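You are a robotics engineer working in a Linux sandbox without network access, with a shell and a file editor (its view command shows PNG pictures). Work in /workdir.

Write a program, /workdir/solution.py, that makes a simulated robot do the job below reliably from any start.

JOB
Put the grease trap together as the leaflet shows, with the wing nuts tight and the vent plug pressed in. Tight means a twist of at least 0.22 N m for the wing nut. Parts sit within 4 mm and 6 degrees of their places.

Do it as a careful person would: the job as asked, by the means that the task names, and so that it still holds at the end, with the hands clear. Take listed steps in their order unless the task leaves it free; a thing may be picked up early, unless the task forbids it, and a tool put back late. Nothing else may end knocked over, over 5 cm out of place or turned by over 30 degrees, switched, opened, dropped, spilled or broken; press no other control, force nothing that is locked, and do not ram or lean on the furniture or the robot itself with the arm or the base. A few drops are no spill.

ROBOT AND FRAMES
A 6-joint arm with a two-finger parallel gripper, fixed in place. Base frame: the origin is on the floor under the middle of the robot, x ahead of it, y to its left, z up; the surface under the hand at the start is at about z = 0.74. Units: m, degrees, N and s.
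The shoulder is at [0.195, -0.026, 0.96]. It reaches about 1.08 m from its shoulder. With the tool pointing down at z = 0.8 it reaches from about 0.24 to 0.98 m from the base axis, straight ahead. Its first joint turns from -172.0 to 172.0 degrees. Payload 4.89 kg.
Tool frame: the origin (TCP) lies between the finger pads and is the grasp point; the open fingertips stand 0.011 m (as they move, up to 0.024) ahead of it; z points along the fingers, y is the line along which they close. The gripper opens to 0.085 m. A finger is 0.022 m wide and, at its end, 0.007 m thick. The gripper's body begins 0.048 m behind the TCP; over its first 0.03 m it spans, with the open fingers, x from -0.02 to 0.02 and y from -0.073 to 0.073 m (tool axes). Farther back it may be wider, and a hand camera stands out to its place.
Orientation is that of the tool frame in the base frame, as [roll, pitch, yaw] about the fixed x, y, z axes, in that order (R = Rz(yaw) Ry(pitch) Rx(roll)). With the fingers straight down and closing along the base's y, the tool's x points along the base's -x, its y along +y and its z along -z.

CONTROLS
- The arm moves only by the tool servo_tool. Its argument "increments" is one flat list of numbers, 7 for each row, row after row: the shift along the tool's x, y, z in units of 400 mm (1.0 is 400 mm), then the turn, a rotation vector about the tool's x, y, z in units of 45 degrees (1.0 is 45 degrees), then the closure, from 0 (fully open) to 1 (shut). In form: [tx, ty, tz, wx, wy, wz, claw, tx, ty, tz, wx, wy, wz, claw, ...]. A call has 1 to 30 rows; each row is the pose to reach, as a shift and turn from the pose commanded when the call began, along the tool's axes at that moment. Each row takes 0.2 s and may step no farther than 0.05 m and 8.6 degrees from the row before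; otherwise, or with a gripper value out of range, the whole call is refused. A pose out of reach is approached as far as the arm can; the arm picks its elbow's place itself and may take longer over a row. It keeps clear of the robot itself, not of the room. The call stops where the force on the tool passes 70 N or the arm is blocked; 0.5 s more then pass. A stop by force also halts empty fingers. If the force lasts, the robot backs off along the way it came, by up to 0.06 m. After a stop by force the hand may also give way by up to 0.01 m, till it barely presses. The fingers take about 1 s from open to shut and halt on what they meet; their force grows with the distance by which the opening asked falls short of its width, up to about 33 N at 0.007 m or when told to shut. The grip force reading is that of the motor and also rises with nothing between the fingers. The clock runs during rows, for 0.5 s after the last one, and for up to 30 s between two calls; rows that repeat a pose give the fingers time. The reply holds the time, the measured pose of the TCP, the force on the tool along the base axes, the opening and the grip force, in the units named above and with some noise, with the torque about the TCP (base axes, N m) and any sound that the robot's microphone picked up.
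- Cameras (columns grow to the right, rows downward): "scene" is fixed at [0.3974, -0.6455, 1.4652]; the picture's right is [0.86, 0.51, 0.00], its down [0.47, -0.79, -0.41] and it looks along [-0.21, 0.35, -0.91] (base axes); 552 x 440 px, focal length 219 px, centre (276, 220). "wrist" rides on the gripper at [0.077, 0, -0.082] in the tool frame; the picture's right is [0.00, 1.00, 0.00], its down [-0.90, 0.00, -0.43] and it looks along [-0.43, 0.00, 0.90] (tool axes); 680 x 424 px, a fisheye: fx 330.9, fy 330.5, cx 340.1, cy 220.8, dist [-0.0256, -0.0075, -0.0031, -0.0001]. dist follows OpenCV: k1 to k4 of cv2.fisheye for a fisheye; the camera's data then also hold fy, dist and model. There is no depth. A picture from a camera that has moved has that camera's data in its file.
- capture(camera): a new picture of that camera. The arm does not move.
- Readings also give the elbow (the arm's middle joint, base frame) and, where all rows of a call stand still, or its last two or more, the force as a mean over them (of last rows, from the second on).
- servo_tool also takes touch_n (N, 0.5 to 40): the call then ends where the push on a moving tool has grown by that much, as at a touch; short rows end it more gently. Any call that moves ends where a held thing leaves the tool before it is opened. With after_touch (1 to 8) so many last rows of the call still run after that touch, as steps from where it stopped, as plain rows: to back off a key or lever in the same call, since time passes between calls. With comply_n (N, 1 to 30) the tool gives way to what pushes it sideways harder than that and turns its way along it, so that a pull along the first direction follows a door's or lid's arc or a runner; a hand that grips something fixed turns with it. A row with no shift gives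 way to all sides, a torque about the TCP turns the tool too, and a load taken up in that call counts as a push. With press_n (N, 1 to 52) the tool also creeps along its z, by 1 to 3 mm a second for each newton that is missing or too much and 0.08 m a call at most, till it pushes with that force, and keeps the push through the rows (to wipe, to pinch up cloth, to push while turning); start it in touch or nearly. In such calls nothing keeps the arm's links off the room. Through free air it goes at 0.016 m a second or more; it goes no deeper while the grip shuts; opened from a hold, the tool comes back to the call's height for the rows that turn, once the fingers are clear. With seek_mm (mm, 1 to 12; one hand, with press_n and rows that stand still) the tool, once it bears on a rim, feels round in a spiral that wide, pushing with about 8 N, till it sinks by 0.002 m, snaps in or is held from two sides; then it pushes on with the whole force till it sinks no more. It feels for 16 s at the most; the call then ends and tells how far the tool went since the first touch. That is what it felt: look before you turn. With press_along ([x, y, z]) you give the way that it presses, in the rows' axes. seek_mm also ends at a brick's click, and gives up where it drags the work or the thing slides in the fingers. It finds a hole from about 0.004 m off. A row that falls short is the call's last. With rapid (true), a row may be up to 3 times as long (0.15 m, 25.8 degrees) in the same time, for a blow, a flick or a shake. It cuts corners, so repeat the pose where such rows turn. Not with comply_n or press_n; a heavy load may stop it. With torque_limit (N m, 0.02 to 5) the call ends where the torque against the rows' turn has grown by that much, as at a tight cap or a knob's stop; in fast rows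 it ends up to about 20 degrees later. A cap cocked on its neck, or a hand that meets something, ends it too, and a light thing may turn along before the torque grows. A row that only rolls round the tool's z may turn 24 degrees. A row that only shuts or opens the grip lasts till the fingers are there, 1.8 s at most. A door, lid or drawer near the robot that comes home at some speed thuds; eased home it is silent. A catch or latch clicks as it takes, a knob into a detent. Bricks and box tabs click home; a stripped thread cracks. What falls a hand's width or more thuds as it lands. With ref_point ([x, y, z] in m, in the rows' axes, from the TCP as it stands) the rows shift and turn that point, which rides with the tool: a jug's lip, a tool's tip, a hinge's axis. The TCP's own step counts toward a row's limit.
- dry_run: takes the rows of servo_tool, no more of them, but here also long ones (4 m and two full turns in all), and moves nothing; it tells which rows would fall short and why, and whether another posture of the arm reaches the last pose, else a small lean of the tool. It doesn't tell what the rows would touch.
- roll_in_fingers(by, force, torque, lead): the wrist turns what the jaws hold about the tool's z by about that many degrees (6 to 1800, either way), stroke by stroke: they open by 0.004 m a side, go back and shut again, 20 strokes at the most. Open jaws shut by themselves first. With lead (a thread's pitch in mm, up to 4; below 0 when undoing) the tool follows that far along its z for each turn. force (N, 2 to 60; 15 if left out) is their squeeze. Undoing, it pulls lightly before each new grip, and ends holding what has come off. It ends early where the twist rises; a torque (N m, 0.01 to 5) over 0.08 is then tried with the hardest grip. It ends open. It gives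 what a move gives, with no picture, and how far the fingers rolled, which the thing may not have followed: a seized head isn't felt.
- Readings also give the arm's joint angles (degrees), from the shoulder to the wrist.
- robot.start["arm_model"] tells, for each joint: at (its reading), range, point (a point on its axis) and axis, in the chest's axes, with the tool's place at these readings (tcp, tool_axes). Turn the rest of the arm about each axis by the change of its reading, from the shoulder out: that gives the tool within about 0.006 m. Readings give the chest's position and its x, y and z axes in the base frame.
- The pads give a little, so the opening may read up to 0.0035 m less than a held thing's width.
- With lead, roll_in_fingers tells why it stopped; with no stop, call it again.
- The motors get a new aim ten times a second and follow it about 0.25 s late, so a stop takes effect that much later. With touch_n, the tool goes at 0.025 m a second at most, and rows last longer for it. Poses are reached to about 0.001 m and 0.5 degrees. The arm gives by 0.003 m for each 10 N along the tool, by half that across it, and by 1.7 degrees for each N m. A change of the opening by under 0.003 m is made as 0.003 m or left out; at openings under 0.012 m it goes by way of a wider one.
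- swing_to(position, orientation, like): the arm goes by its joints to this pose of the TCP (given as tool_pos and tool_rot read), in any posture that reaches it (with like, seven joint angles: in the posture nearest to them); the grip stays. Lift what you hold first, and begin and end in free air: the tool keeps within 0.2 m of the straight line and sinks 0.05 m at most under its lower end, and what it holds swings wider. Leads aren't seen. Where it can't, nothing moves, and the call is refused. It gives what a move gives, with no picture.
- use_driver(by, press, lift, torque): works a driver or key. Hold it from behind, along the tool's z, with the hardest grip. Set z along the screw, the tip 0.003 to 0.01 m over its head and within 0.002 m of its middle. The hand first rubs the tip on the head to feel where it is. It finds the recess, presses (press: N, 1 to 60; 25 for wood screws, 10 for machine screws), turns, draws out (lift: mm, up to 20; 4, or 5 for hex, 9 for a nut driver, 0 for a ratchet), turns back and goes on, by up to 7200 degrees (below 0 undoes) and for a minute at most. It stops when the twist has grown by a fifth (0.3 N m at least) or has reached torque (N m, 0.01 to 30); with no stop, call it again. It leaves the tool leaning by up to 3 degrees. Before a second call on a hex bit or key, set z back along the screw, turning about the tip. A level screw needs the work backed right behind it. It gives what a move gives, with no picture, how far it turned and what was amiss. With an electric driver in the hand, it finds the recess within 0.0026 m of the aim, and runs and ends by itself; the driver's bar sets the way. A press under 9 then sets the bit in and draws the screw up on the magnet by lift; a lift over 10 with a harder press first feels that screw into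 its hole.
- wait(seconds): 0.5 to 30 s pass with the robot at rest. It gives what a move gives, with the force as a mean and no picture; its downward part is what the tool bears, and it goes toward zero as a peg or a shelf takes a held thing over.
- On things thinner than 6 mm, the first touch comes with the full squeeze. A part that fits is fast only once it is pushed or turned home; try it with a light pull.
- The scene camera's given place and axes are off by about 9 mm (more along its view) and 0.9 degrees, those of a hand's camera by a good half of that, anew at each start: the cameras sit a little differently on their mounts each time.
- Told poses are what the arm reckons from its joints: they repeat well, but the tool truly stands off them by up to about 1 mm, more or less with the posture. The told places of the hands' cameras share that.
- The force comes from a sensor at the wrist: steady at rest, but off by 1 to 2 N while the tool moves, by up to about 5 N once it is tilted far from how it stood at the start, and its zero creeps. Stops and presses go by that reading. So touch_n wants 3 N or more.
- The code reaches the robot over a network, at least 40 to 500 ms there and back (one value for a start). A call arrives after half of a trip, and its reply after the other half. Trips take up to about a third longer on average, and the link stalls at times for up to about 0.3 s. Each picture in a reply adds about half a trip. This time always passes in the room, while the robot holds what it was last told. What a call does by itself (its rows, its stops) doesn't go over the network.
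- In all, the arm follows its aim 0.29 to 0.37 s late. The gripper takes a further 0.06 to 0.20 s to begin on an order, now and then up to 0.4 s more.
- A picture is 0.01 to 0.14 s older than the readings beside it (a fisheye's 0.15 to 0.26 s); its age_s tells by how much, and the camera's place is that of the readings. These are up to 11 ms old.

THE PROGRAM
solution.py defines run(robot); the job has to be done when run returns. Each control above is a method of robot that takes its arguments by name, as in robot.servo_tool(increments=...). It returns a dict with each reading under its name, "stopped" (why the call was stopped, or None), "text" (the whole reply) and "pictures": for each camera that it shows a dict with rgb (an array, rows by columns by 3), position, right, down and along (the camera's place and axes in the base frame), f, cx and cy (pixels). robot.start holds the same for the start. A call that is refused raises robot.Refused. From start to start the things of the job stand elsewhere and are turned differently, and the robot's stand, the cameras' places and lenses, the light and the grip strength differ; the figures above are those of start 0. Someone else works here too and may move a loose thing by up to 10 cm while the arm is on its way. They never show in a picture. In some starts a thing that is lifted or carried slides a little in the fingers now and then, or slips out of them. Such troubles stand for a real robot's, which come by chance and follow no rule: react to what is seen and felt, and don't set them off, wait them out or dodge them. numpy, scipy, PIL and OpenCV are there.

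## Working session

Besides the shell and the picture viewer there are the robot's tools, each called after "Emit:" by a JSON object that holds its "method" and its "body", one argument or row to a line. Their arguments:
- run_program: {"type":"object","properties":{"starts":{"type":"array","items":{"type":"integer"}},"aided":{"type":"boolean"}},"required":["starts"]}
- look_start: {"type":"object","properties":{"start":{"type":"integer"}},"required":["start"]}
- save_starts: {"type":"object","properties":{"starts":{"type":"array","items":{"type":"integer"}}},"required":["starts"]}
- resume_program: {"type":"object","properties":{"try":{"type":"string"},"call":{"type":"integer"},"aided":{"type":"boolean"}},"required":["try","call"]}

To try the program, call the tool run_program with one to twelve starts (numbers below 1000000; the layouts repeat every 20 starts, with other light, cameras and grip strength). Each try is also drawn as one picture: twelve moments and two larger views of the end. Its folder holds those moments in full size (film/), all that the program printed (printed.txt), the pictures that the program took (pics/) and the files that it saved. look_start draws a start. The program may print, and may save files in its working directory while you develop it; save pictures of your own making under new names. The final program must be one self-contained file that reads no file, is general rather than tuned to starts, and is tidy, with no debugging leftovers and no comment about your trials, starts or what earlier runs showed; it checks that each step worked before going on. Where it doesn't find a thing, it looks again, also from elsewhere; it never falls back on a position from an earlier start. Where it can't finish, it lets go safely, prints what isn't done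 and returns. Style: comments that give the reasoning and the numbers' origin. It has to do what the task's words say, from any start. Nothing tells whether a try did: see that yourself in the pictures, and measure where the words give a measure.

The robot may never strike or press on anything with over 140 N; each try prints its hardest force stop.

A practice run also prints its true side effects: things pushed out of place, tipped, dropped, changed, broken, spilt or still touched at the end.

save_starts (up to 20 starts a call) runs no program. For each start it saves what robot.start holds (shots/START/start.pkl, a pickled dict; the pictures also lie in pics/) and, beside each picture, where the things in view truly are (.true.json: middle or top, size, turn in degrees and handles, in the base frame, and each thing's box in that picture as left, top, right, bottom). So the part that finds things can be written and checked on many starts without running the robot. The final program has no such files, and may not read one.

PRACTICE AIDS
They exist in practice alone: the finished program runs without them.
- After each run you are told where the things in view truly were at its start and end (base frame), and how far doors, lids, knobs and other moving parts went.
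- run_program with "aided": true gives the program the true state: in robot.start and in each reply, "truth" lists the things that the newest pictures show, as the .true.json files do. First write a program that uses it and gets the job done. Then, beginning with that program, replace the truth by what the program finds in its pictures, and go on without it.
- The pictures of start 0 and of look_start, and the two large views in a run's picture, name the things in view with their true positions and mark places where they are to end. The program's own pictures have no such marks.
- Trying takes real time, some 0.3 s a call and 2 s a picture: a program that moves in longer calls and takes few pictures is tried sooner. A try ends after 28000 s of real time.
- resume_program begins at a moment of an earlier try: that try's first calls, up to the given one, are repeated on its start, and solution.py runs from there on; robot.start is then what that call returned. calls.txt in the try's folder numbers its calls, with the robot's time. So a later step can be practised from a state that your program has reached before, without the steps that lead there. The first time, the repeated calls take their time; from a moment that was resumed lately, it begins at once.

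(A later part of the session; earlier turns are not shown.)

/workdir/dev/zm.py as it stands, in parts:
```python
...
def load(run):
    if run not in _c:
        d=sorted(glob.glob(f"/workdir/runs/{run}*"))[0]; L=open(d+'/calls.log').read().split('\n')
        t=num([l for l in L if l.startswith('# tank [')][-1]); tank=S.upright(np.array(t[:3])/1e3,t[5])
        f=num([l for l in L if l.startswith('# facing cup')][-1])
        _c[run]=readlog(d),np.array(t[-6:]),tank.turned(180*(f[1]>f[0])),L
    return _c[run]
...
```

Emit:
{"method": "run_program", "body": {
  "starts": [400,401,402,403,404,405,406,407,408,409,410,411]
}}

```text
start 400: the program ran to its end; ended at 1302 s after 482 calls; force stops 0; side effects: none; picture: runs/031_start400/film.png
truly, at the start (base frame, m): grease trap tank middle [0.356, -0.631, 0.806], turned -137.0 degrees; blue baffle middle [0.22, -0.901, 0.791], turned -51.0 degrees; yellow baffle middle [0.144, -0.808, 0.791], turned -51.0 degrees; green baffle middle [0.182, -0.854, 0.791], turned -51.0 degrees; strainer basket middle [0.109, -0.726, 0.789], turned -141.0 degrees; skimming cup middle [0.028, -0.793, 0.776], turned -141.0 degrees; inlet pipe middle [0.118, -0.965, 0.771], turned -141.0 degrees; outlet pipe middle [0.064, -0.9, 0.786], turned -141.0 degrees; trap lid middle [0.696, -0.358, 0.771], turned 12.0 degrees; wing nut middle [0.352, -0.459, 0.751], turned 45.0 degrees; wing nut middle [0.487, -0.44, 0.754], turned -133.0 degrees; wing nut middle [0.531, -0.481, 0.754], turned -133.0 degrees; wing nut middle [0.575, -0.522, 0.754], turned -133.0 degrees; vent plug middle [0.618, -0.563, 0.758], turned -133.0 degrees
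truly, at the end (base frame, m): grease trap tank middle [0.355, -0.631, 0.806], turned -137.0 degrees; trap lid middle [0.356, -0.63, 0.871], turned -137.0 degrees; wing nut middle [0.288, -0.76, 0.867], turned -26.0 degrees; wing nut middle [0.489, -0.571, 0.867], turned -27.0 degrees; wing nut middle [0.222, -0.69, 0.867], turned -23.0 degrees; wing nut middle [0.423, -0.501, 0.867], turned -25.0 degrees; vent plug middle [0.295, -0.689, 0.867], turned 149.0 degrees; grease trap parts tray middle [0.114, -0.842, 0.752], turned -141.0 degrees; grease trap leaflet middle [0.634, -0.806, 0.873], turned -136.0 degrees
The grease trap is put together.

start 401: the program ran to its end; ended at 1228 s after 425 calls; force stops 0; side effects: none; picture: runs/031_start401/film.png
truly, at the start (base frame, m): grease trap tank middle [0.389, -0.623, 0.806], turned 133.0 degrees; blue baffle middle [0.23, -0.854, 0.791], turned -38.0 degrees; yellow baffle middle [0.135, -0.781, 0.791], turned -38.0 degrees; green baffle middle [0.182, -0.818, 0.791], turned -38.0 degrees; strainer basket middle [0.083, -0.709, 0.789], turned -128.0 degrees; skimming cup middle [0.019, -0.792, 0.776], turned -128.0 degrees; inlet pipe middle [0.144, -0.94, 0.771], turned -128.0 degrees; outlet pipe middle [0.077, -0.888, 0.786], turned -128.0 degrees; trap lid middle [0.683, -0.343, 0.771], turned 164.0 degrees; wing nut middle [0.36, -0.448, 0.751], turned -37.0 degrees; wing nut middle [0.461, -0.419, 0.754], turned -136.0 degrees; wing nut middle [0.503, -0.462, 0.754], turned -136.0 degrees; wing nut middle [0.544, -0.506, 0.754], turned -136.0 degrees; vent plug middle [0.586, -0.549, 0.758], turned -137.0 degrees; grease trap parts tray middle [0.561, -0.407, 0.748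], turned -136.0 degrees
truly, at the end (base frame, m): grease trap tank middle [0.389, -0.623, 0.806], turned 133.0 degrees; trap lid middle [0.389, -0.624, 0.871], turned 133.0 degrees; wing nut middle [0.448, -0.756, 0.867], turned -27.0 degrees; wing nut middle [0.329, -0.489, 0.867], turned -23.0 degrees; wing nut middle [0.518, -0.691, 0.867], turned -21.0 degrees; wing nut middle [0.259, -0.555, 0.867], turned -26.0 degrees; vent plug middle [0.331, -0.562, 0.867], turned -124.0 degrees; grease trap parts tray middle [0.561, -0.407, 0.748], turned -136.0 degrees; grease trap leaflet middle [0.607, -0.808, 0.873], turned -136.0 degrees; grease trap parts tray middle [0.112, -0.821, 0.752], turned -128.0 degrees
The grease trap is put together.

start 402: the program ran to its end; ended at 1335 s after 447 calls; force stops 0; side effects: none; picture: runs/031_start402/film.png
truly, at the start (base frame, m): grease trap tank middle [0.528, 0.494, 0.806], turned 51.0 degrees; blue baffle middle [0.842, 0.399, 0.791], turned 47.0 degrees; yellow baffle middle [0.76, 0.311, 0.791], turned 47.0 degrees; green baffle middle [0.801, 0.355, 0.791], turned 47.0 degrees; strainer basket middle [0.684, 0.266, 0.789], turned -43.0 degrees; skimming cup middle [0.761, 0.194, 0.776], turned -43.0 degrees; inlet pipe middle [0.919, 0.307, 0.771], turned -43.0 degrees; outlet pipe middle [0.862, 0.244, 0.786], turned -43.0 degrees; trap lid middle [0.316, 0.838, 0.771], turned -156.0 degrees; wing nut middle [0.359, 0.507, 0.751], turned 83.0 degrees; wing nut middle [0.368, 0.621, 0.754], turned -45.0 degrees; wing nut middle [0.411, 0.663, 0.754], turned -45.0 degrees; wing nut middle [0.453, 0.706, 0.754], turned -45.0 degrees; vent plug middle [0.495, 0.748,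 0.758], turned -45.0 degrees
truly, at the end (base frame, m): grease trap tank middle [0.528, 0.494, 0.806], turned 51.0 degrees; trap lid middle [0.528, 0.492, 0.871], turned 51.0 degrees; wing nut middle [0.403, 0.417, 0.867], turned -113.0 degrees; wing nut middle [0.652, 0.571, 0.867], turned -105.0 degrees; wing nut middle [0.578, 0.631, 0.867], turned -75.0 degrees; wing nut middle [0.478, 0.357, 0.867], turned -102.0 degrees; vent plug middle [0.582, 0.558, 0.867], turned -39.0 degrees; grease trap leaflet middle [0.847, 0.661, 0.873], turned -43.0 degrees; grease trap parts tray middle [0.354, 0.72, 0.748], turned -45.0 degrees; grease trap parts tray middle [0.796, 0.284, 0.752], turned -43.0 degrees
The grease trap is put together.

start 403: the program ran to its end; ended at 1181 s after 415 calls; force stops 0; side effects: none; picture: runs/031_start403/film.png
truly, at the start (base frame, m): grease trap tank middle [0.696, 0.004, 0.806], turned -87.0 degrees; blue baffle middle [0.84, -0.265, 0.791], turned 0.0 degrees; yellow baffle middle [0.72, -0.265, 0.791], turned 0.0 degrees; green baffle middle [0.78, -0.265, 0.791], turned 0.0 degrees; strainer basket middle [0.635, -0.24, 0.789], turned -90.0 degrees; skimming cup middle [0.635, -0.345, 0.776], turned -90.0 degrees; inlet pipe middle [0.825, -0.385, 0.771], turned -90.0 degrees; outlet pipe middle [0.74, -0.385, 0.786], turned -90.0 degrees; trap lid middle [0.593, 0.388, 0.77], turned 171.0 degrees; wing nut middle [0.581, 0.252, 0.754], turned -90.0 degrees; wing nut middle [0.641, 0.252, 0.754], turned -90.0 degrees; wing nut middle [0.701, 0.253, 0.754], turned -90.0 degrees; wing nut middle [0.761, 0.253, 0.754], turned -90.0 degrees; vent plug middle [0.821, 0.253, 0.758], turned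 -90.0 degrees
truly, at the end (base frame, m): grease trap tank middle [0.695, 0.004, 0.806], turned -87.0 degrees; trap lid middle [0.695, 0.004, 0.871], turned -87.0 degrees; wing nut middle [0.654, -0.136, 0.867], turned 21.0 degrees; wing nut middle [0.737, 0.144, 0.867], turned 53.0 degrees; wing nut middle [0.641, 0.14, 0.867], turned 57.0 degrees; wing nut middle [0.75, -0.132, 0.867], turned 24.0 degrees; vent plug middle [0.699, -0.08, 0.867], turned 168.0 degrees; grease trap parts tray middle [0.725, -0.31, 0.752], turned -90.0 degrees; grease trap leaflet middle [1.017, -0.046, 0.873], turned -93.0 degrees
The grease trap is put together.

start 404: the program ran to its end; ended at 1503 s after 521 calls; force stops 0; side effects: none; picture: runs/031_start404/film.png
truly, at the start (base frame, m): grease trap tank middle [0.586, -0.274, 0.806], turned -5.0 degrees; blue baffle middle [0.719, -0.481, 0.791], turned 23.0 degrees; yellow baffle middle [0.608, -0.528, 0.791], turned 23.0 degrees; green baffle middle [0.663, -0.504, 0.791], turned 23.0 degrees; strainer basket middle [0.52, -0.538, 0.789], turned -67.0 degrees; skimming cup middle [0.561, -0.634, 0.776], turned -67.0 degrees; inlet pipe middle [0.752, -0.597, 0.771], turned -67.0 degrees; outlet pipe middle [0.673, -0.63, 0.786], turned -67.0 degrees; trap lid middle [0.569, 0.139, 0.771], turned 32.0 degrees; wing nut middle [0.524, -0.072, 0.754], turned -149.0 degrees; wing nut middle [0.589, -0.013, 0.754], turned -69.0 degrees; wing nut middle [0.645, 0.008, 0.754], turned -69.0 degrees; wing nut middle [0.701, 0.03, 0.754], turned -69.0 degrees; vent plug middle [0.757, 0.051, 0.758], turned -69.0 degrees; grease trap parts tray middle [0.617, 0.083, 0.748], turned -69.0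 degrees
truly, at the end (base frame, m): grease trap tank middle [0.586, -0.274, 0.806], turned -5.0 degrees; trap lid middle [0.587, -0.276, 0.871], turned -5.0 degrees; wing nut middle [0.453, -0.215, 0.867], turned -13.0 degrees; wing nut middle [0.72, -0.334, 0.867], turned 15.0 degrees; wing nut middle [0.445, -0.31, 0.867], turned 174.0 degrees; wing nut middle [0.728, -0.238, 0.867], turned 16.0 degrees; vent plug middle [0.672, -0.283, 0.867], turned -73.0 degrees; grease trap leaflet middle [0.958, -0.239, 0.873], turned -93.0 degrees; grease trap parts tray middle [0.63, -0.567, 0.752], turned -67.0 degrees
The grease trap is put together.

start 405: the program ran to its end; ended at 1245 s after 405 calls; force stops 0; side effects: none; picture: runs/031_start405/film.png
truly, at the start (base frame, m): grease trap tank middle [0.646, -0.116, 0.806], turned 173.0 degrees; blue baffle middle [0.809, -0.357, 0.791], turned -2.0 degrees; yellow baffle middle [0.689, -0.353, 0.791], turned -2.0 degrees; green baffle middle [0.749, -0.355, 0.791], turned -2.0 degrees; strainer basket middle [0.605, -0.325, 0.789], turned -92.0 degrees; skimming cup middle [0.601, -0.43, 0.776], turned -92.0 degrees; inlet pipe middle [0.79, -0.477, 0.771], turned -92.0 degrees; outlet pipe middle [0.705, -0.473, 0.786], turned -92.0 degrees; trap lid middle [0.695, 0.346, 0.771], turned 67.0 degrees; wing nut middle [0.558, 0.048, 0.751], turned -116.0 degrees; wing nut middle [0.665, 0.13, 0.754], turned -90.0 degrees; wing nut middle [0.725, 0.13, 0.754], turned -90.0 degrees; wing nut middle [0.785, 0.13, 0.754], turned -90.0 degrees; vent plug middle [0.845, 0.13, 0.758], turned -90.0 degrees; grease trap parts tray middle [0.725, 0.21, 0.748], turned -90.0 degrees
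truly, at the end (base frame, m): grease trap tank middle [0.646, -0.116, 0.806], turned 173.0 degrees; trap lid middle [0.647, -0.116, 0.871], turned 173.0 degrees; wing nut middle [0.777, -0.18, 0.867], turned 20.0 degrees; wing nut middle [0.514, -0.052, 0.867], turned 14.0 degrees; wing nut middle [0.788, -0.084, 0.867], turned 47.0 degrees; wing nut middle [0.503, -0.147, 0.867], turned 14.0 degrees; vent plug middle [0.562, -0.106, 0.867], turned -97.0 degrees; grease trap parts tray middle [0.693, -0.398, 0.752], turned -92.0 degrees
The grease trap is put together.

start 406: the program ran to its end; ended at 1085 s after 391 calls; force stops 0; side effects: none; picture: runs/031_start406/film.png
truly, at the start (base frame, m): grease trap tank middle [0.456, 0.483, 0.806], turned 40.0 degrees; blue baffle middle [0.707, 0.372, 0.791], turned 51.0 degrees; yellow baffle middle [0.631, 0.279, 0.791], turned 51.0 degrees; green baffle middle [0.669, 0.325, 0.791], turned 51.0 degrees; strainer basket middle [0.557, 0.229, 0.789], turned -39.0 degrees; skimming cup middle [0.639, 0.163, 0.776], turned -39.0 degrees; inlet pipe middle [0.79, 0.284, 0.771], turned -39.0 degrees; outlet pipe middle [0.736, 0.219, 0.786], turned -39.0 degrees; trap lid middle [0.296, 0.835, 0.768], turned 42.0 degrees; wing nut middle [0.235, 0.382, 0.751], turned -144.0 degrees; wing nut middle [0.283, 0.641, 0.754], turned -47.0 degrees; wing nut middle [0.327, 0.681, 0.754], turned -47.0 degrees; wing nut middle [0.371, 0.722, 0.754], turned -47.0 degrees; vent plug middle [0.415, 0.763, 0.758], turned -47.0 degrees
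truly, at the end (base frame, m): grease trap tank middle [0.456, 0.483, 0.806], turned 40.0 degrees; trap lid middle [0.456, 0.483, 0.871], turned 40.0 degrees; wing nut middle [0.319, 0.43, 0.867], turned -84.0 degrees; wing nut middle [0.53, 0.608, 0.867], turned -87.0 degrees; wing nut middle [0.381, 0.357, 0.867], turned -81.0 degrees; wing nut middle [0.592, 0.535, 0.867], turned -87.0 degrees; vent plug middle [0.521, 0.538, 0.867], turned -66.0 degrees; grease trap leaflet middle [0.743, 0.637, 0.873], turned -44.0 degrees; grease trap parts tray middle [0.669, 0.254, 0.752], turned -39.0 degrees; grease trap parts tray middle [0.272, 0.74, 0.748], turned -47.0 degrees
The grease trap is put together.

start 407: the program ran to its end; ended at 1170 s after 425 calls; force stops 0; side effects: none; picture: runs/031_start407/film.png
truly, at the start (base frame, m): grease trap tank middle [0.656, -0.209, 0.806], turned -26.0 degrees; blue baffle middle [0.795, -0.472, 0.791], turned 11.0 degrees; yellow baffle middle [0.678, -0.495, 0.791], turned 11.0 degrees; green baffle middle [0.736, -0.484, 0.791], turned 11.0 degrees; strainer basket middle [0.589, -0.488, 0.789], turned -79.0 degrees; skimming cup middle [0.61, -0.591, 0.776], turned -79.0 degrees; inlet pipe middle [0.804, -0.593, 0.771], turned -79.0 degrees; outlet pipe middle [0.721, -0.609, 0.786], turned -79.0 degrees; trap lid middle [0.785, 0.187, 0.771], turned 19.0 degrees; wing nut middle [0.465, 0.012, 0.751], turned 29.0 degrees; wing nut middle [0.665, 0.03, 0.754], turned -90.0 degrees; wing nut middle [0.725, 0.03, 0.754], turned -90.0 degrees; wing nut middle [0.785, 0.03, 0.754], turned -90.0 degrees; vent plug middle [0.845, 0.03, 0.758], turned -90.0 degrees
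truly, at the end (base frame, m): grease trap tank middle [0.656, -0.208, 0.806], turned -26.0 degrees; trap lid middle [0.657, -0.207, 0.871], turned -26.0 degrees; wing nut middle [0.553, -0.105, 0.867], turned 23.0 degrees; wing nut middle [0.759, -0.311, 0.867], turned 23.0 degrees; wing nut middle [0.511, -0.191, 0.867], turned 27.0 degrees; wing nut middle [0.801, -0.225, 0.867], turned 25.0 degrees; vent plug middle [0.733, -0.244, 0.867], turned -101.0 degrees; grease trap leaflet middle [1.022, -0.172, 0.873], turned -91.0 degrees; grease trap parts tray middle [0.691, -0.539, 0.752], turned -79.0 degrees; grease trap parts tray middle [0.725, 0.11, 0.748], turned -90.0 degrees
The grease trap is put together.

start 408: the program ran to its end; ended at 1089 s after 410 calls; force stops 0; side effects: none; picture: runs/031_start408/film.png
truly, at the start (base frame, m): grease trap tank middle [0.638, -0.103, 0.806], turned -38.0 degrees; blue baffle middle [0.817, -0.405, 0.791], turned -4.0 degrees; yellow baffle middle [0.698, -0.396, 0.791], turned -4.0 degrees; green baffle middle [0.758, -0.4, 0.791], turned -4.0 degrees; strainer basket middle [0.615, -0.364, 0.789], turned -94.0 degrees; skimming cup middle [0.607, -0.469, 0.776], turned -94.0 degrees; inlet pipe middle [0.793, -0.523, 0.771], turned -94.0 degrees; outlet pipe middle [0.708, -0.517, 0.786], turned -94.0 degrees; trap lid middle [0.814, 0.304, 0.771], turned -5.0 degrees; wing nut middle [0.5, 0.159, 0.751], turned -143.0 degrees; wing nut middle [0.665, 0.13, 0.754], turned -90.0 degrees; wing nut middle [0.725, 0.13, 0.754], turned -90.0 degrees; wing nut middle [0.785, 0.13, 0.754], turned -90.0 degrees
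truly, at the end (base frame, m): grease trap tank middle [0.638, -0.103, 0.806], turned -38.0 degrees; trap lid middle [0.639, -0.105, 0.871], turned -39.0 degrees; wing nut middle [0.559, 0.02, 0.867], turned -145.0 degrees; wing nut middle [0.5, -0.055, 0.867], turned 12.0 degrees; wing nut middle [0.775, -0.152, 0.867], turned 13.0 degrees; wing nut middle [0.716, -0.227, 0.867], turned 12.0 degrees; vent plug middle [0.705, -0.158, 0.867], turned -128.0 degrees; grease trap leaflet middle [1.003, -0.112, 0.873], turned -88.0 degrees; grease trap parts tray middle [0.699, -0.441, 0.752], turned -94.0 degrees
The grease trap is put together.

start 409: the program ran to its end; ended at 1121 s after 429 calls; force stops 0; side effects: none; picture: runs/031_start409/film.png
truly, at the start (base frame, m): grease trap tank middle [0.542, 0.472, 0.806], turned -111.0 degrees; blue baffle middle [0.799, 0.364, 0.791], turned 41.0 degrees; yellow baffle middle [0.709, 0.285, 0.791], turned 41.0 degrees; green baffle middle [0.754, 0.324, 0.791], turned 41.0 degrees; strainer basket middle [0.628, 0.248, 0.789], turned -49.0 degrees; skimming cup middle [0.697, 0.169, 0.776], turned -49.0 degrees; inlet pipe middle [0.867, 0.264, 0.771], turned -49.0 degrees; outlet pipe middle [0.803, 0.208, 0.786], turned -49.0 degrees; trap lid middle [0.338, 0.863, 0.771], turned 6.0 degrees; wing nut middle [0.293, 0.485, 0.751], turned 178.0 degrees; wing nut middle [0.378, 0.633, 0.754], turned -45.0 degrees; wing nut middle [0.421, 0.675, 0.754], turned -45.0 degrees; wing nut middle [0.463, 0.718, 0.754], turned -45.0 degrees; vent plug middle [0.505, 0.76, 0.758], turned -45.0 degrees; grease trap parts tray middle [0.742, 0.254, 0.752], turned -49.0 degrees
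truly, at the end (base frame, m): grease trap tank middle [0.542, 0.472, 0.806], turned -111.0 degrees; trap lid middle [0.543, 0.47, 0.871], turned -111.0 degrees; wing nut middle [0.636, 0.583, 0.867], turned -89.0 degrees; wing nut middle [0.547, 0.618, 0.867], turned -87.0 degrees; wing nut middle [0.537, 0.326, 0.867], turned 60.0 degrees; wing nut middle [0.447, 0.36, 0.867], turned 88.0 degrees; vent plug middle [0.512, 0.391, 0.867], turned -21.0 degrees; grease trap parts tray middle [0.742, 0.254, 0.752], turned -49.0 degrees; grease trap leaflet middle [0.82, 0.644, 0.873], turned -55.0 degrees
The grease trap is put together.

start 410: the program ran to its end; ended at 1275 s after 438 calls; force stops 0; side effects: none; picture: runs/031_start410/film.png
truly, at the start (base frame, m): grease trap tank middle [0.557, 0.006, 0.806], turned 9.0 degrees; blue baffle middle [0.668, -0.232, 0.791], turned 8.0 degrees; yellow baffle middle [0.549, -0.247, 0.791], turned 8.0 degrees; green baffle middle [0.608, -0.24, 0.791], turned 8.0 degrees; strainer basket middle [0.461, -0.234, 0.789], turned -82.0 degrees; skimming cup middle [0.475, -0.338, 0.776], turned -82.0 degrees; inlet pipe middle [0.669, -0.352, 0.771], turned -82.0 degrees; outlet pipe middle [0.585, -0.364, 0.786], turned -82.0 degrees; trap lid middle [0.565, 0.389, 0.771], turned -9.0 degrees; wing nut middle [0.485, 0.188, 0.754], turned -160.0 degrees; wing nut middle [0.555, 0.234, 0.754], turned -89.0 degrees; wing nut middle [0.615, 0.236, 0.754], turned -89.0 degrees; wing nut middle [0.675, 0.237, 0.754], turned -89.0 degrees; vent plug middle [0.735, 0.239, 0.758], turned -89.0 degrees; grease trap parts tray middle [0.613, 0.316, 0.748], turned -89.0 degrees
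truly, at the end (base frame, m): grease trap tank middle [0.557, 0.006, 0.806], turned 9.0 degrees; trap lid middle [0.557, 0.004, 0.871], turned 9.0 degrees; wing nut middle [0.413, 0.032, 0.867], turned -146.0 degrees; wing nut middle [0.427, -0.062, 0.867], turned -147.0 degrees; wing nut middle [0.686, 0.074, 0.867], turned -149.0 degrees; wing nut middle [0.7, -0.021, 0.867], turned -150.0 degrees; vent plug middle [0.641, 0.017, 0.867], turned -96.0 degrees; grease trap leaflet middle [0.897, -0.055, 0.873], turned -94.0 degrees; grease trap parts tray middle [0.613, 0.319, 0.748], turned -89.0 degrees; grease trap parts tray middle [0.561, -0.291, 0.752], turned -82.0 degrees
The grease trap is put together.

start 411: the program ran to its end; ended at 1100 s after 401 calls; force stops 0; side effects: none; picture: runs/031_start411/film.png
truly, at the start (base frame, m): grease trap tank middle [0.436, 0.476, 0.806], turned 58.0 degrees; blue baffle middle [0.716, 0.341, 0.791], turned 53.0 degrees; yellow baffle middle [0.643, 0.245, 0.791], turned 53.0 degrees; green baffle middle [0.679, 0.293, 0.791], turned 53.0 degrees; strainer basket middle [0.572, 0.193, 0.789], turned -37.0 degrees; skimming cup middle [0.655, 0.129, 0.776], turned -37.0 degrees; inlet pipe middle [0.802, 0.256, 0.771], turned -37.0 degrees; outlet pipe middle [0.751, 0.188, 0.786], turned -37.0 degrees; trap lid middle [0.134, 0.753, 0.771], turned 46.0 degrees; wing nut middle [0.189, 0.385, 0.751], turned 73.0 degrees; wing nut middle [0.272, 0.598, 0.754], turned -45.0 degrees; wing nut middle [0.315, 0.64, 0.754], turned -45.0 degrees; wing nut middle [0.357, 0.682, 0.754], turned -45.0 degrees; vent plug middle [0.399, 0.725, 0.758], turned -45.0 degrees; grease trap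 parts tray middle [0.258, 0.696, 0.748], turned -45.0 degrees
truly, at the end (base frame, m): grease trap tank middle [0.435, 0.476, 0.806], turned 58.0 degrees; trap lid middle [0.436, 0.476, 0.871], turned 58.0 degrees; wing nut middle [0.321, 0.385, 0.867], turned 85.0 degrees; wing nut middle [0.402, 0.333, 0.867], turned -99.0 degrees; wing nut middle [0.469, 0.618, 0.867], turned -69.0 degrees; wing nut middle [0.55, 0.566, 0.867], turned 79.0 degrees; vent plug middle [0.482, 0.547, 0.867], turned -47.0 degrees; grease trap leaflet middle [0.705, 0.651, 0.873], turned -44.0 degrees; grease trap parts tray middle [0.258, 0.696, 0.748], turned -45.0 degrees
The grease trap is put together.
```

```bash
cd /workdir/runs; ls 031_start400; ls 031_start400/film; sed -n 1,12p 031_start400/calls.txt | cut -c1-250; tail -5 031_start400/calls.txt | cut -c1-250; cat 031_start400/printed.txt | head
```

```text
calls.txt
film
film.png
pics
printed.txt
solution.py
00_0s.png
01_55s.png
02_98s.png
03_143s.png
04_211s.png
05_307s.png
06_389s.png
07_557s.png
08_765s.png
09_952s.png
10_1113s.png
11_1302s.png
1 5.5 s servo_tool
2 5.5 s capture
3 9.4 s servo_tool
4 9.5 s capture
5 13.7 s servo_tool
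6 13.7 s capture
7 17.5 s servo_tool
8 17.6 s capture
9 24.3 s servo_tool
10 24.4 s capture
11 28.2 s servo_tool
12 28.3 s capture
478 1291.8 s servo_tool
479 1294.7 s servo_tool
480 1297.7 s servo_tool
481 1298.6 s servo_tool
482 1301.9 s servo_tool
The grease trap is put together.
```

View /workdir/runs/031_start404/film.png

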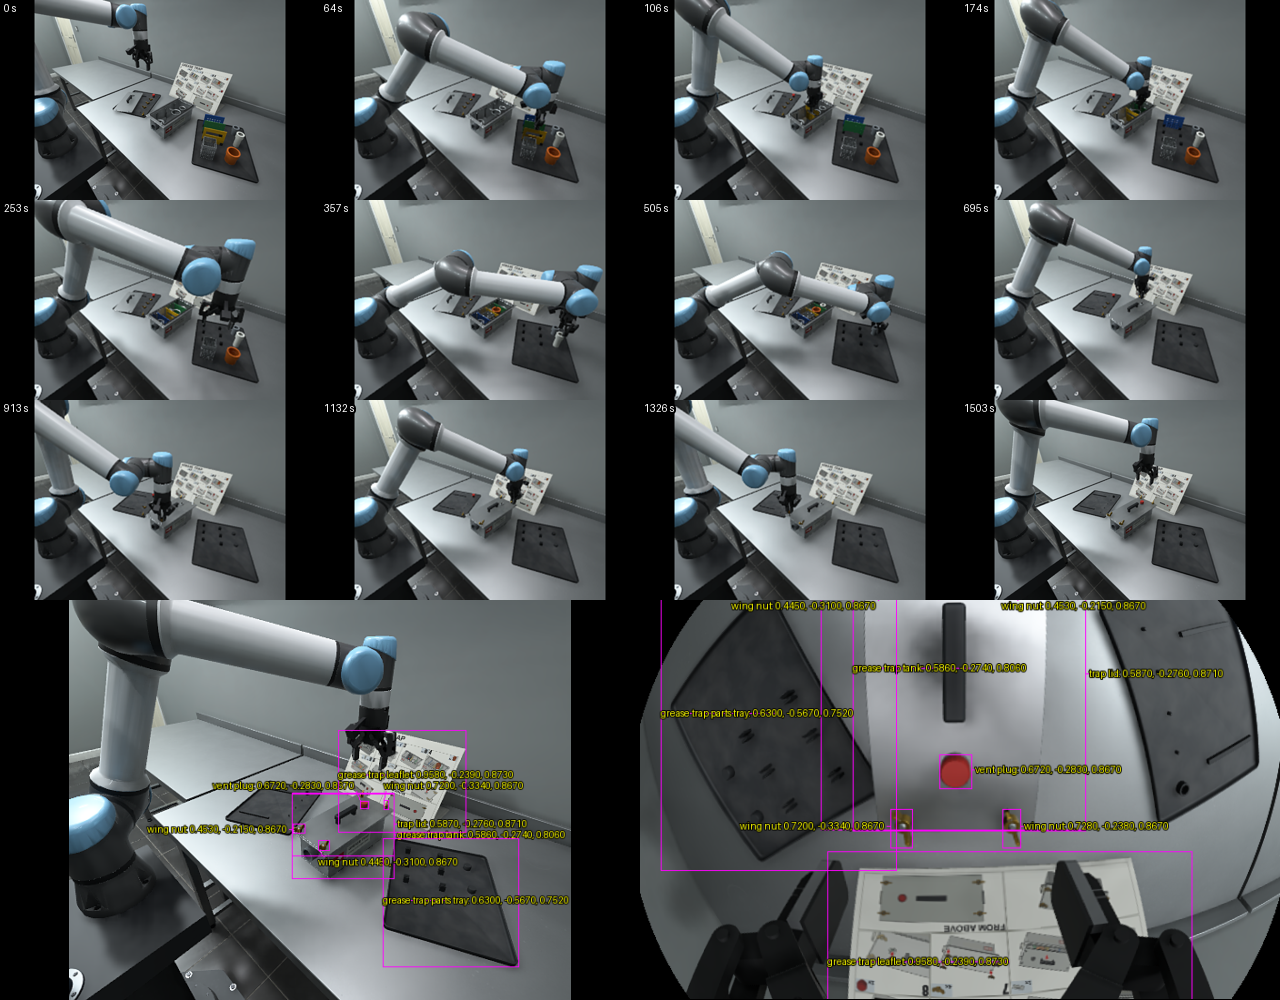

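```bash
cd /workdir/runs; ls 031_start400/pics | head -8; for s in 400 401 402 403 404 405 406 407 408 409 410 411; do echo $s $(ls 031_start$s/pics/*.png | wc -l) $(ls 031_start$s/pics/*.jpg 2>/dev/null| wc -l); done; cat 031_start400/pics/$(ls 031_start400/pics | grep json | sed -n 20p) | head -c 900
```

```text
000_scene.json
000_scene.png
000_wrist.json
000_wrist.png
003_wrist.json
003_wrist.png
005_wrist.json
005_wrist.png
400 78 0
401 69 0
402 74 0
403 69 0
404 85 0
405 67 0
406 65 0
407 74 0
408 66 0
409 70 0
410 71 0
411 65 0
{"position": [0.1589, -0.8024, 1.0468], "right": [0.7687, 0.6396, 0.0012], "down": [0.5773, -0.6946, 0.4293], "along": [0.2754, -0.3293, -0.9032], "f": 330.9, "cx": 340.1, "cy": 220.8, "fy": 330.5, "dist": [-0.0256, -0.0075, -0.0031, -0.0001], "model": "fisheye", "age_s": 0.188}
```

```bash
mkdir -p /workdir/v; cd /workdir/dev; cat > sheet.py <<'E'
import sys,glob,cv2,numpy as np
d=sys.argv[1]; fs=sorted(glob.glob(d+'/pics/*_wrist.png'))
a,b=(int(sys.argv[2]),int(sys.argv[3])) if len(sys.argv)>2 else (0,999)
fs=fs[a:b]
W=int(sys.argv[4]) if len(sys.argv)>4 else 8
w=1600//W; h=w*424//680
ims=[]
for f in fs:
    im=cv2.resize(cv2.imread(f),(w,h),interpolation=cv2.INTER_AREA)
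    cv2.putText(im,f.split('/')[-1][:3],(2,12),0,0.45,(0,255,255),1); ims.append(im)
while len(ims)%W: ims.append(np.zeros_like(ims[0]))
cv2.imwrite('/workdir/v/a.png',np.vstack([np.hstack(ims[i:i+W]) for i in range(0,len(ims),W)]))
E
python3 sheet.py ../runs/031_start404 0 999 9
```

```text
(no output)
```

View /workdir/v/a.png

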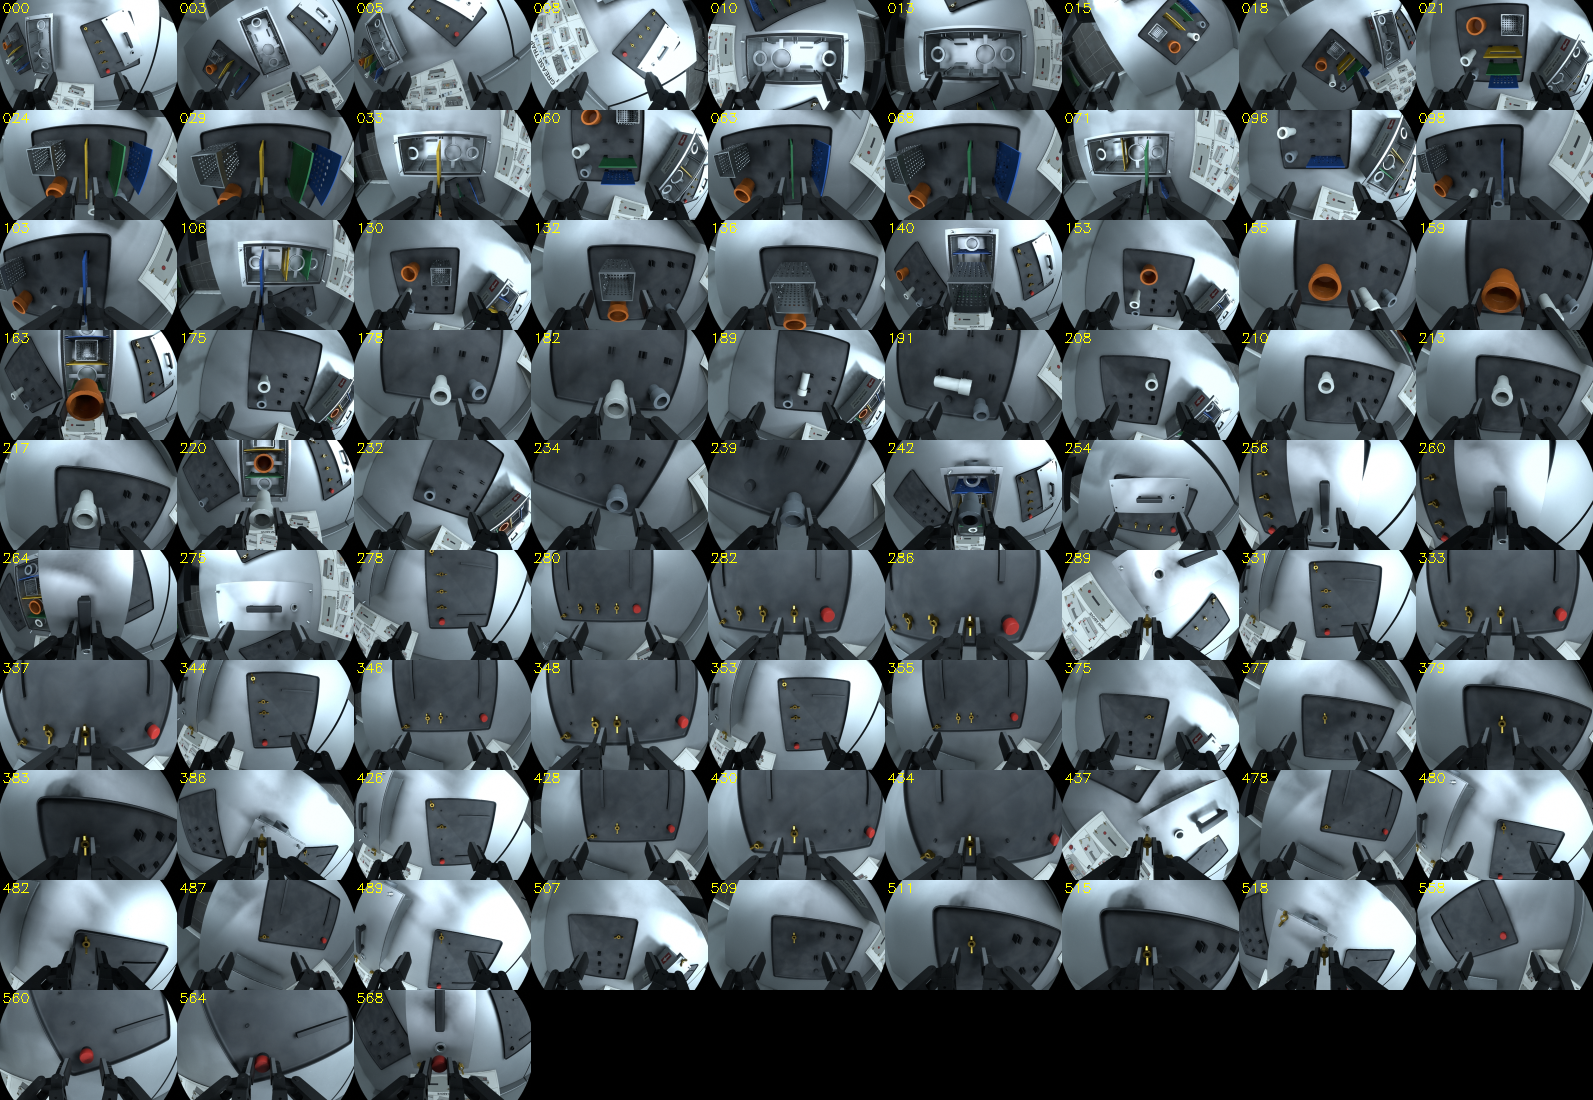

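```bash
cd /workdir/dev; cat > inside.py <<'E'
import sys,glob,cv2,numpy as np
ims=[]
for d in sorted(glob.glob(sys.argv[1])):
    fs=sorted(glob.glob(d+'/pics/*_wrist.png'))
    # last picture that shows much orange
    def orange(f):
        h=cv2.cvtColor(cv2.imread(f),cv2.COLOR_BGR2HSV)
        return ((h[...,0]>5)&(h[...,0]<16)&(h[...,1]>150)&(h[...,2]>50)).sum()
    last=[f for f in fs if orange(f)>450]
    import json
    # the lid's look: camera highest among the last few
    f=last[-1]
    cand=[g for g in last if json.load(open(g[:-3]+'json'))['position'][2]>1.05]
    f=cand[-1] if cand else f
    im=cv2.resize(cv2.imread(f),(510,318),interpolation=cv2.INTER_AREA)
    cv2.putText(im,d[-3:]+' '+f.split('/')[-1][:3],(2,14),0,0.55,(0,255,255),1); ims.append(im)
while len(ims)%3: ims.append(np.zeros_like(ims[0]))
cv2.imwrite('/workdir/v/a.png',np.vstack([np.hstack(ims[i:i+3]) for i in range(0,len(ims),3)]))
E
python3 inside.py '../runs/031_start*'
```

```text
(no output)
```

View /workdir/v/a.png

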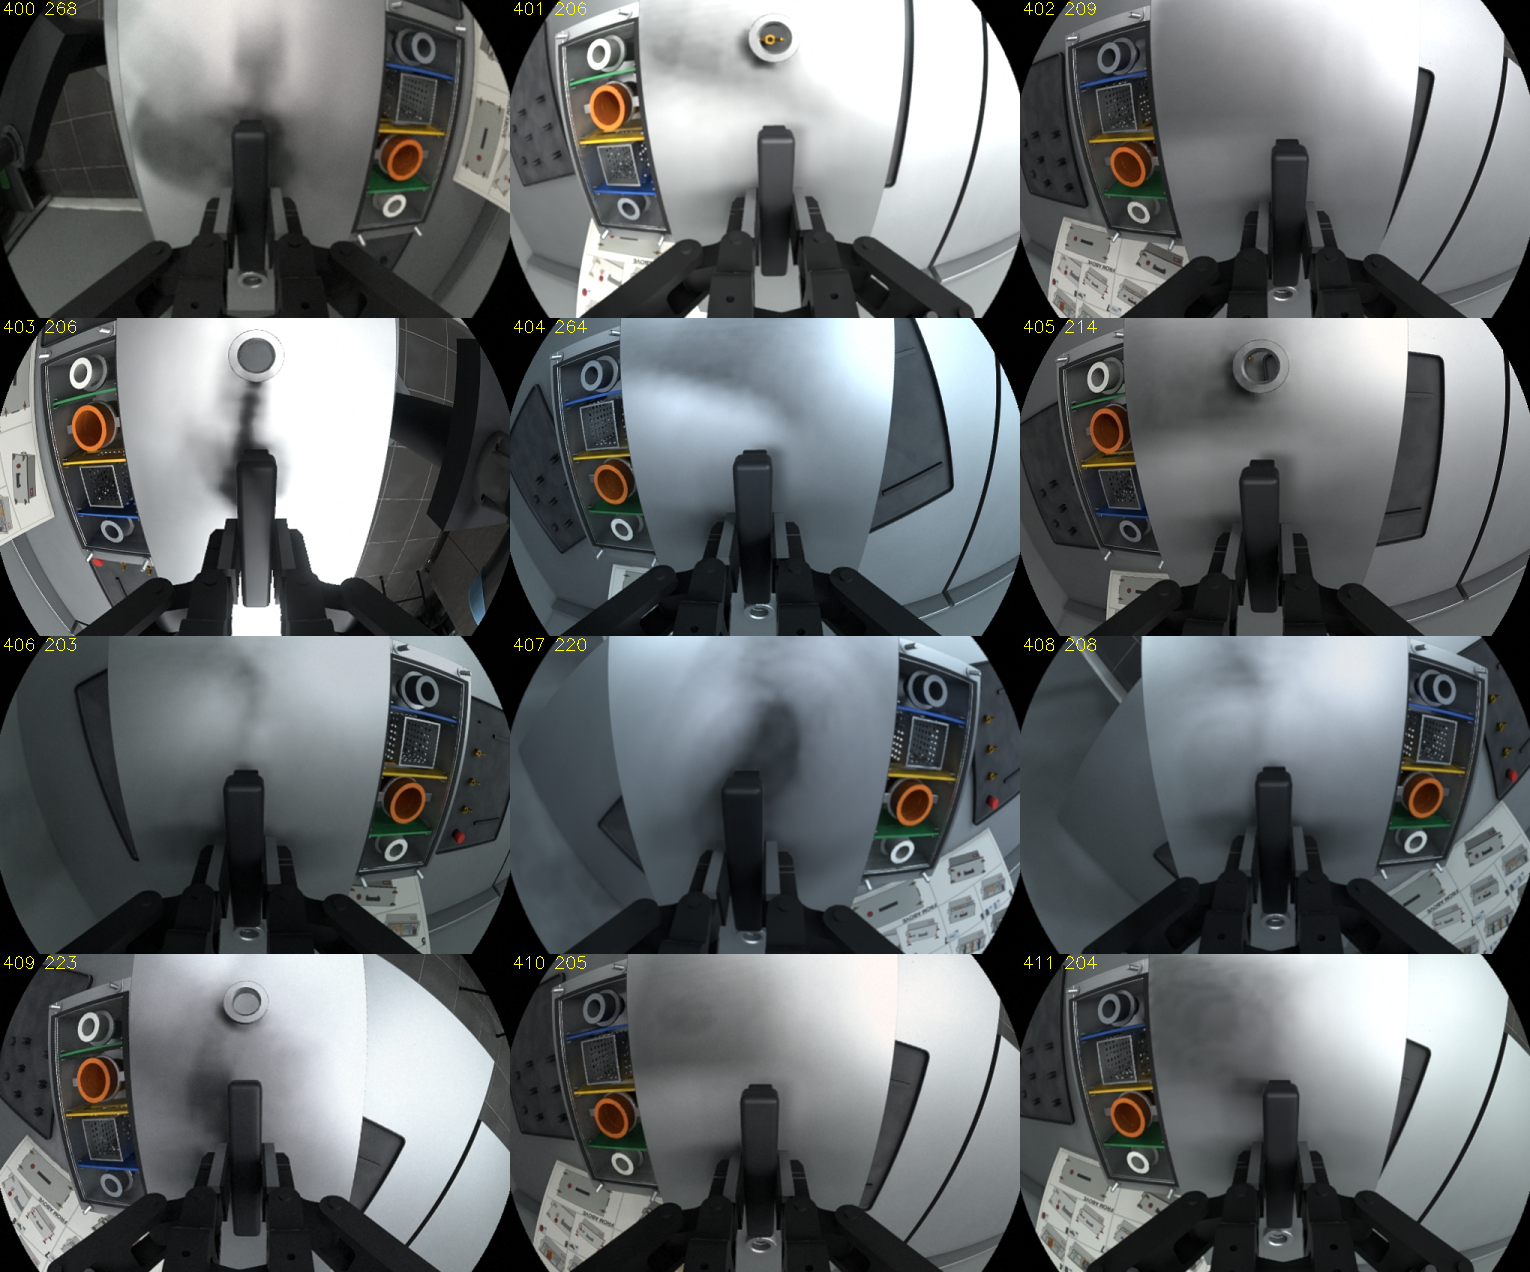

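```bash
cd /workdir/dev; cat t56.py; cat x10.py; cat dbg.py | head -80; cat ed.py
```

```text
# the three near views that in_tank took after each deliberate drop, with the truth
from zm import *
import pickle
cases=[]
for st in 120,248,249,250,251,252:
    run='030_start%d'%st; log,mount,tank,L=load(run)
    caps=[]; part=None
    for l in L:
        if l.startswith('# DROP'): part=l[7:].split(' [')[0]; caps=[]
        if part and 'capture wrist' in l: caps.append(int(l.split()[0]))
        if part and l.startswith('# matches'):
            if len(caps)==3:
                tr=[t for n in caps for t in log[n][2].get('truth') or [] if part in t['name']]
                if tr:
                    t=tr[-1]; cases.append((run,part,caps,np.array(t['centre']),t['tilt'],[(p,m,o) for n in caps for v in [view(run,n)] for p,m,o in [(v.picture,v.tool.p,v.tool.R)]],mount,(tank.p,tank.R)))
                    print(run,part,caps,(tank.inverse()(t['centre'])*1e3).round(),t['tilt'],sorted(re.findall(r'\((\d\.\d+)\), (\d+)',l))[::-1][:3])
                part=None
            caps=[]
pickle.dump(cases,open('intank.pkl','wb'))
ims=[]
for run,part,caps,c,tilt,_,_,_ in cases:
    for n in caps[:2]:
        v=view(run,n); u=v.project(c[None])[0].round().astype(int); h=110
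        im=cv2.copyMakeBorder(v.picture['rgb'][:,:,::-1].copy(),400,400,400,400,0)[u[1]+400-h:u[1]+400+h,u[0]+400-h:u[0]+400+h].copy()
        cv2.putText(im,run[-3:]+' '+part[:6],(5,15),0,0.5,(0,255,255),1); ims.append(im)
cv2.imwrite('/workdir/v/a.png',mosaic(ims,6))

# practice only: drops the basket, the cup and the pipes over or by the tank, and lets the program recover
def run(robot):
    rng = np.random.default_rng(int(abs(robot.start['pictures']['wrist']['rgb'].sum()) % 100000))
    job = Job(robot); arm, bench = job.arm, job.bench
    put = job.put
    bench.survey()
    for part, seat in STEPS[:7]:
        def drop(seat):
            job.put = put
            a, r = rng.uniform(0, 2 * np.pi), rng.uniform(0.012, 0.05) + 0.02 * (part is BASKET)
            job.carry((bench.tank * seat).shifted(np.array([np.cos(a), np.sin(a), 0]) * r))
            _say('DROP', part.name, _ps(bench.tank.inverse() * arm.pose * job.held))
            arm.grip(min(FULL_OPENING, part.width + 6 * MM)); arm.move(arm.aim); arm.grip(0)
            raise Trouble('dropped')
        if part not in BAFFLES: job.put = drop
        try:
            job.install(part, seat); _say('DONE', part.name)
        except Trouble as e:
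            if job.part: _say('FAILED held', part.name, e); break
            seen = {}
            for a in (0.03, 0.2, 0), (0.03, -0.2, 0), (0.03, 0, 90):
                bench.look_over(*a)
                for t in _spy.truth or []:
                    if part.name in t['name']: seen[tuple(t['centre'])] = (_ps(bench.tank.inverse() * Pose(t['centre']))[:22], t['centre'], t['tilt'])
            _say('FAILED', part.name, e, list(seen.values()))
            if part in BAFFLES: break
    job.finish()


import pickle as _pickle, time as _time
class _Spy:
    def __init__(s, robot):
        s.r = robot; s.start = robot.start; s.Refused = robot.Refused; s.n = 0; s.f = open('log.pkl', 'wb'); s.t = open('calls.log', 'w')
        _pickle.dump(('start', {}, robot.start), s.f); s.truth = robot.start.get('truth'); s.t0 = _time.time()
    def __getattr__(s, name):
        def call(**kw):
            try: d = getattr(s.r, name)(**kw)
            except s.Refused as e:
                s.t.write(f'REFUSED {name} {kw} {e}\n'); s.t.flush(); raise
            s.n += 1
            if d.get('truth'): s.truth = d['truth']
            _pickle.dump((name, kw, d), s.f); s.f.flush()
            opts = {k: (v if k != 'press_along' else '') for k, v in kw.items() if k != 'increments'}
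            skip = ('clock', 'tool_pos', 'tool_rot', 'ft_force', 'moment', 'gripper_width', 'gripper_force', 'joint angles', 'elbow', 'chest', 'joints allow', 'taken', 'mean force')
            extra = [l.replace('the force on the tool changed by as much as was asked; the commanded pose now lies on the row\'s line, as far along as the tool got', 'TOUCH') for l in d['text'].split('\n') if not l.startswith(skip)]
            if 'tool_pos' in d:
                s.t.write(f"{s.n} t{d['clock']} r{len(kw.get('increments', []))//7} {opts or ''} p{d['tool_pos']} {d['tool_rot']} F{d.get('mean force', d['ft_force'])} M{d['moment'][2]} w{d['gripper_width']} g{d['gripper_force']} j{d['joint angles'][-1]} {' | '.join(extra)}\n")
            else: s.t.write(f"{s.n} {name} {opts['camera'] if name == 'capture' else ''} real{_time.time() - s.t0:.0f} {' | '.join(extra)}\n")
            s.t.flush()
            return d
        return call
def _say(*a):
    _spy.t.write('# ' + ' '.join(str(x) for x in a).replace('np.float64', '').replace('np.float32', '') + '\n'); _spy.t.flush()
def _ps(P): return '[%.1f %.1f %.1f | %.2f %.2f %.2f]' % (*(P.p * 1000), *Rotation.from_matrix(P.R).as_euler('xyz', degrees=True))
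def _truth(part, pose):
    ts = [t for t in _spy.truth or [] if part.name in t['name']]
    if ts:
        c = pose([0, 0, (part.top - part.height) / 2])
        t = min(ts, key=lambda t: np.linalg.norm(t['centre'] - c))
        _say('   truth-est', ((t['centre'] - c) @ pose.R * 1000).round(0), 'yaw %.0f' % wrap(t['yaw'] - pose.yaw, 90) if part.period else '', 'tilt', t['tilt'], 'est tilt %.0f' % pose.tilt)
_run = run
def run(robot):
    global _spy
    _spy = _Spy(robot)
    _run(_spy)
def edit(f,*pairs):
    s=open(f).read()
    for a,b in pairs:
        assert s.count(a)==1,(f,s.count(a),a); s=s.replace(a,b)
    open(f,'w').write(s)
def between(f,a,b,new):
    s=open(f).read(); i=s.index(a); j=s.index(b,i); open(f,'w').write(s[:i]+new+s[j:])
```

```bash
cd /workdir/runs; for b in 016 019 021 026 027; do for d in ${b}_start*; do if ! grep -q "put together" $d/printed.txt; then echo "== $d"; grep -E "TROUBLE|Stopped" $d/printed.txt | cut -c1-170 | head -12; fi; done; done
```

```text
== 016_start51
Stopped, as the fingers met something on the way down to the wing nut. Not done: wing nut, vent plug.
== 016_start53
Stopped, as no green baffle was found. Not done: green baffle, blue baffle, strainer basket, skimming cup, outlet pipe, inlet pipe, lid, wing nut, wing nut, wing nut, win
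== 019_start81
Stopped, as no yellow baffle was found. Not done: yellow baffle, green baffle, blue baffle, strainer basket, skimming cup, outlet pipe, inlet pipe, lid, wing nut, wing nu
== 019_start86
Stopped, as the green baffle isn't seated. Not done: green baffle, blue baffle, strainer basket, skimming cup, outlet pipe, inlet pipe, lid, wing nut, wing nut, wing nut,
== 019_start90
Stopped, as the wing nut sits badly between the fingers. Not done: wing nut, vent plug.
== 021_start113
Stopped, as the tank wasn't found. Not done: yellow baffle, green baffle, blue baffle, strainer basket, skimming cup, outlet pipe, inlet pipe, lid, wing nut, wing nut, wi
== 026_start121
Stopped, as the fingers didn't get hold of the yellow baffle. Not done: yellow baffle, green baffle, blue baffle, strainer basket, skimming cup, outlet pipe, inlet pipe, 
== 027_start121
Stopped, as no inlet pipe was found. Not done: inlet pipe, lid, wing nut, wing nut, wing nut, wing nut, vent plug.
== 027_start140
Stopped, as the wing nut couldn't be made out from near by. Not done: wing nut, wing nut, vent plug.
```

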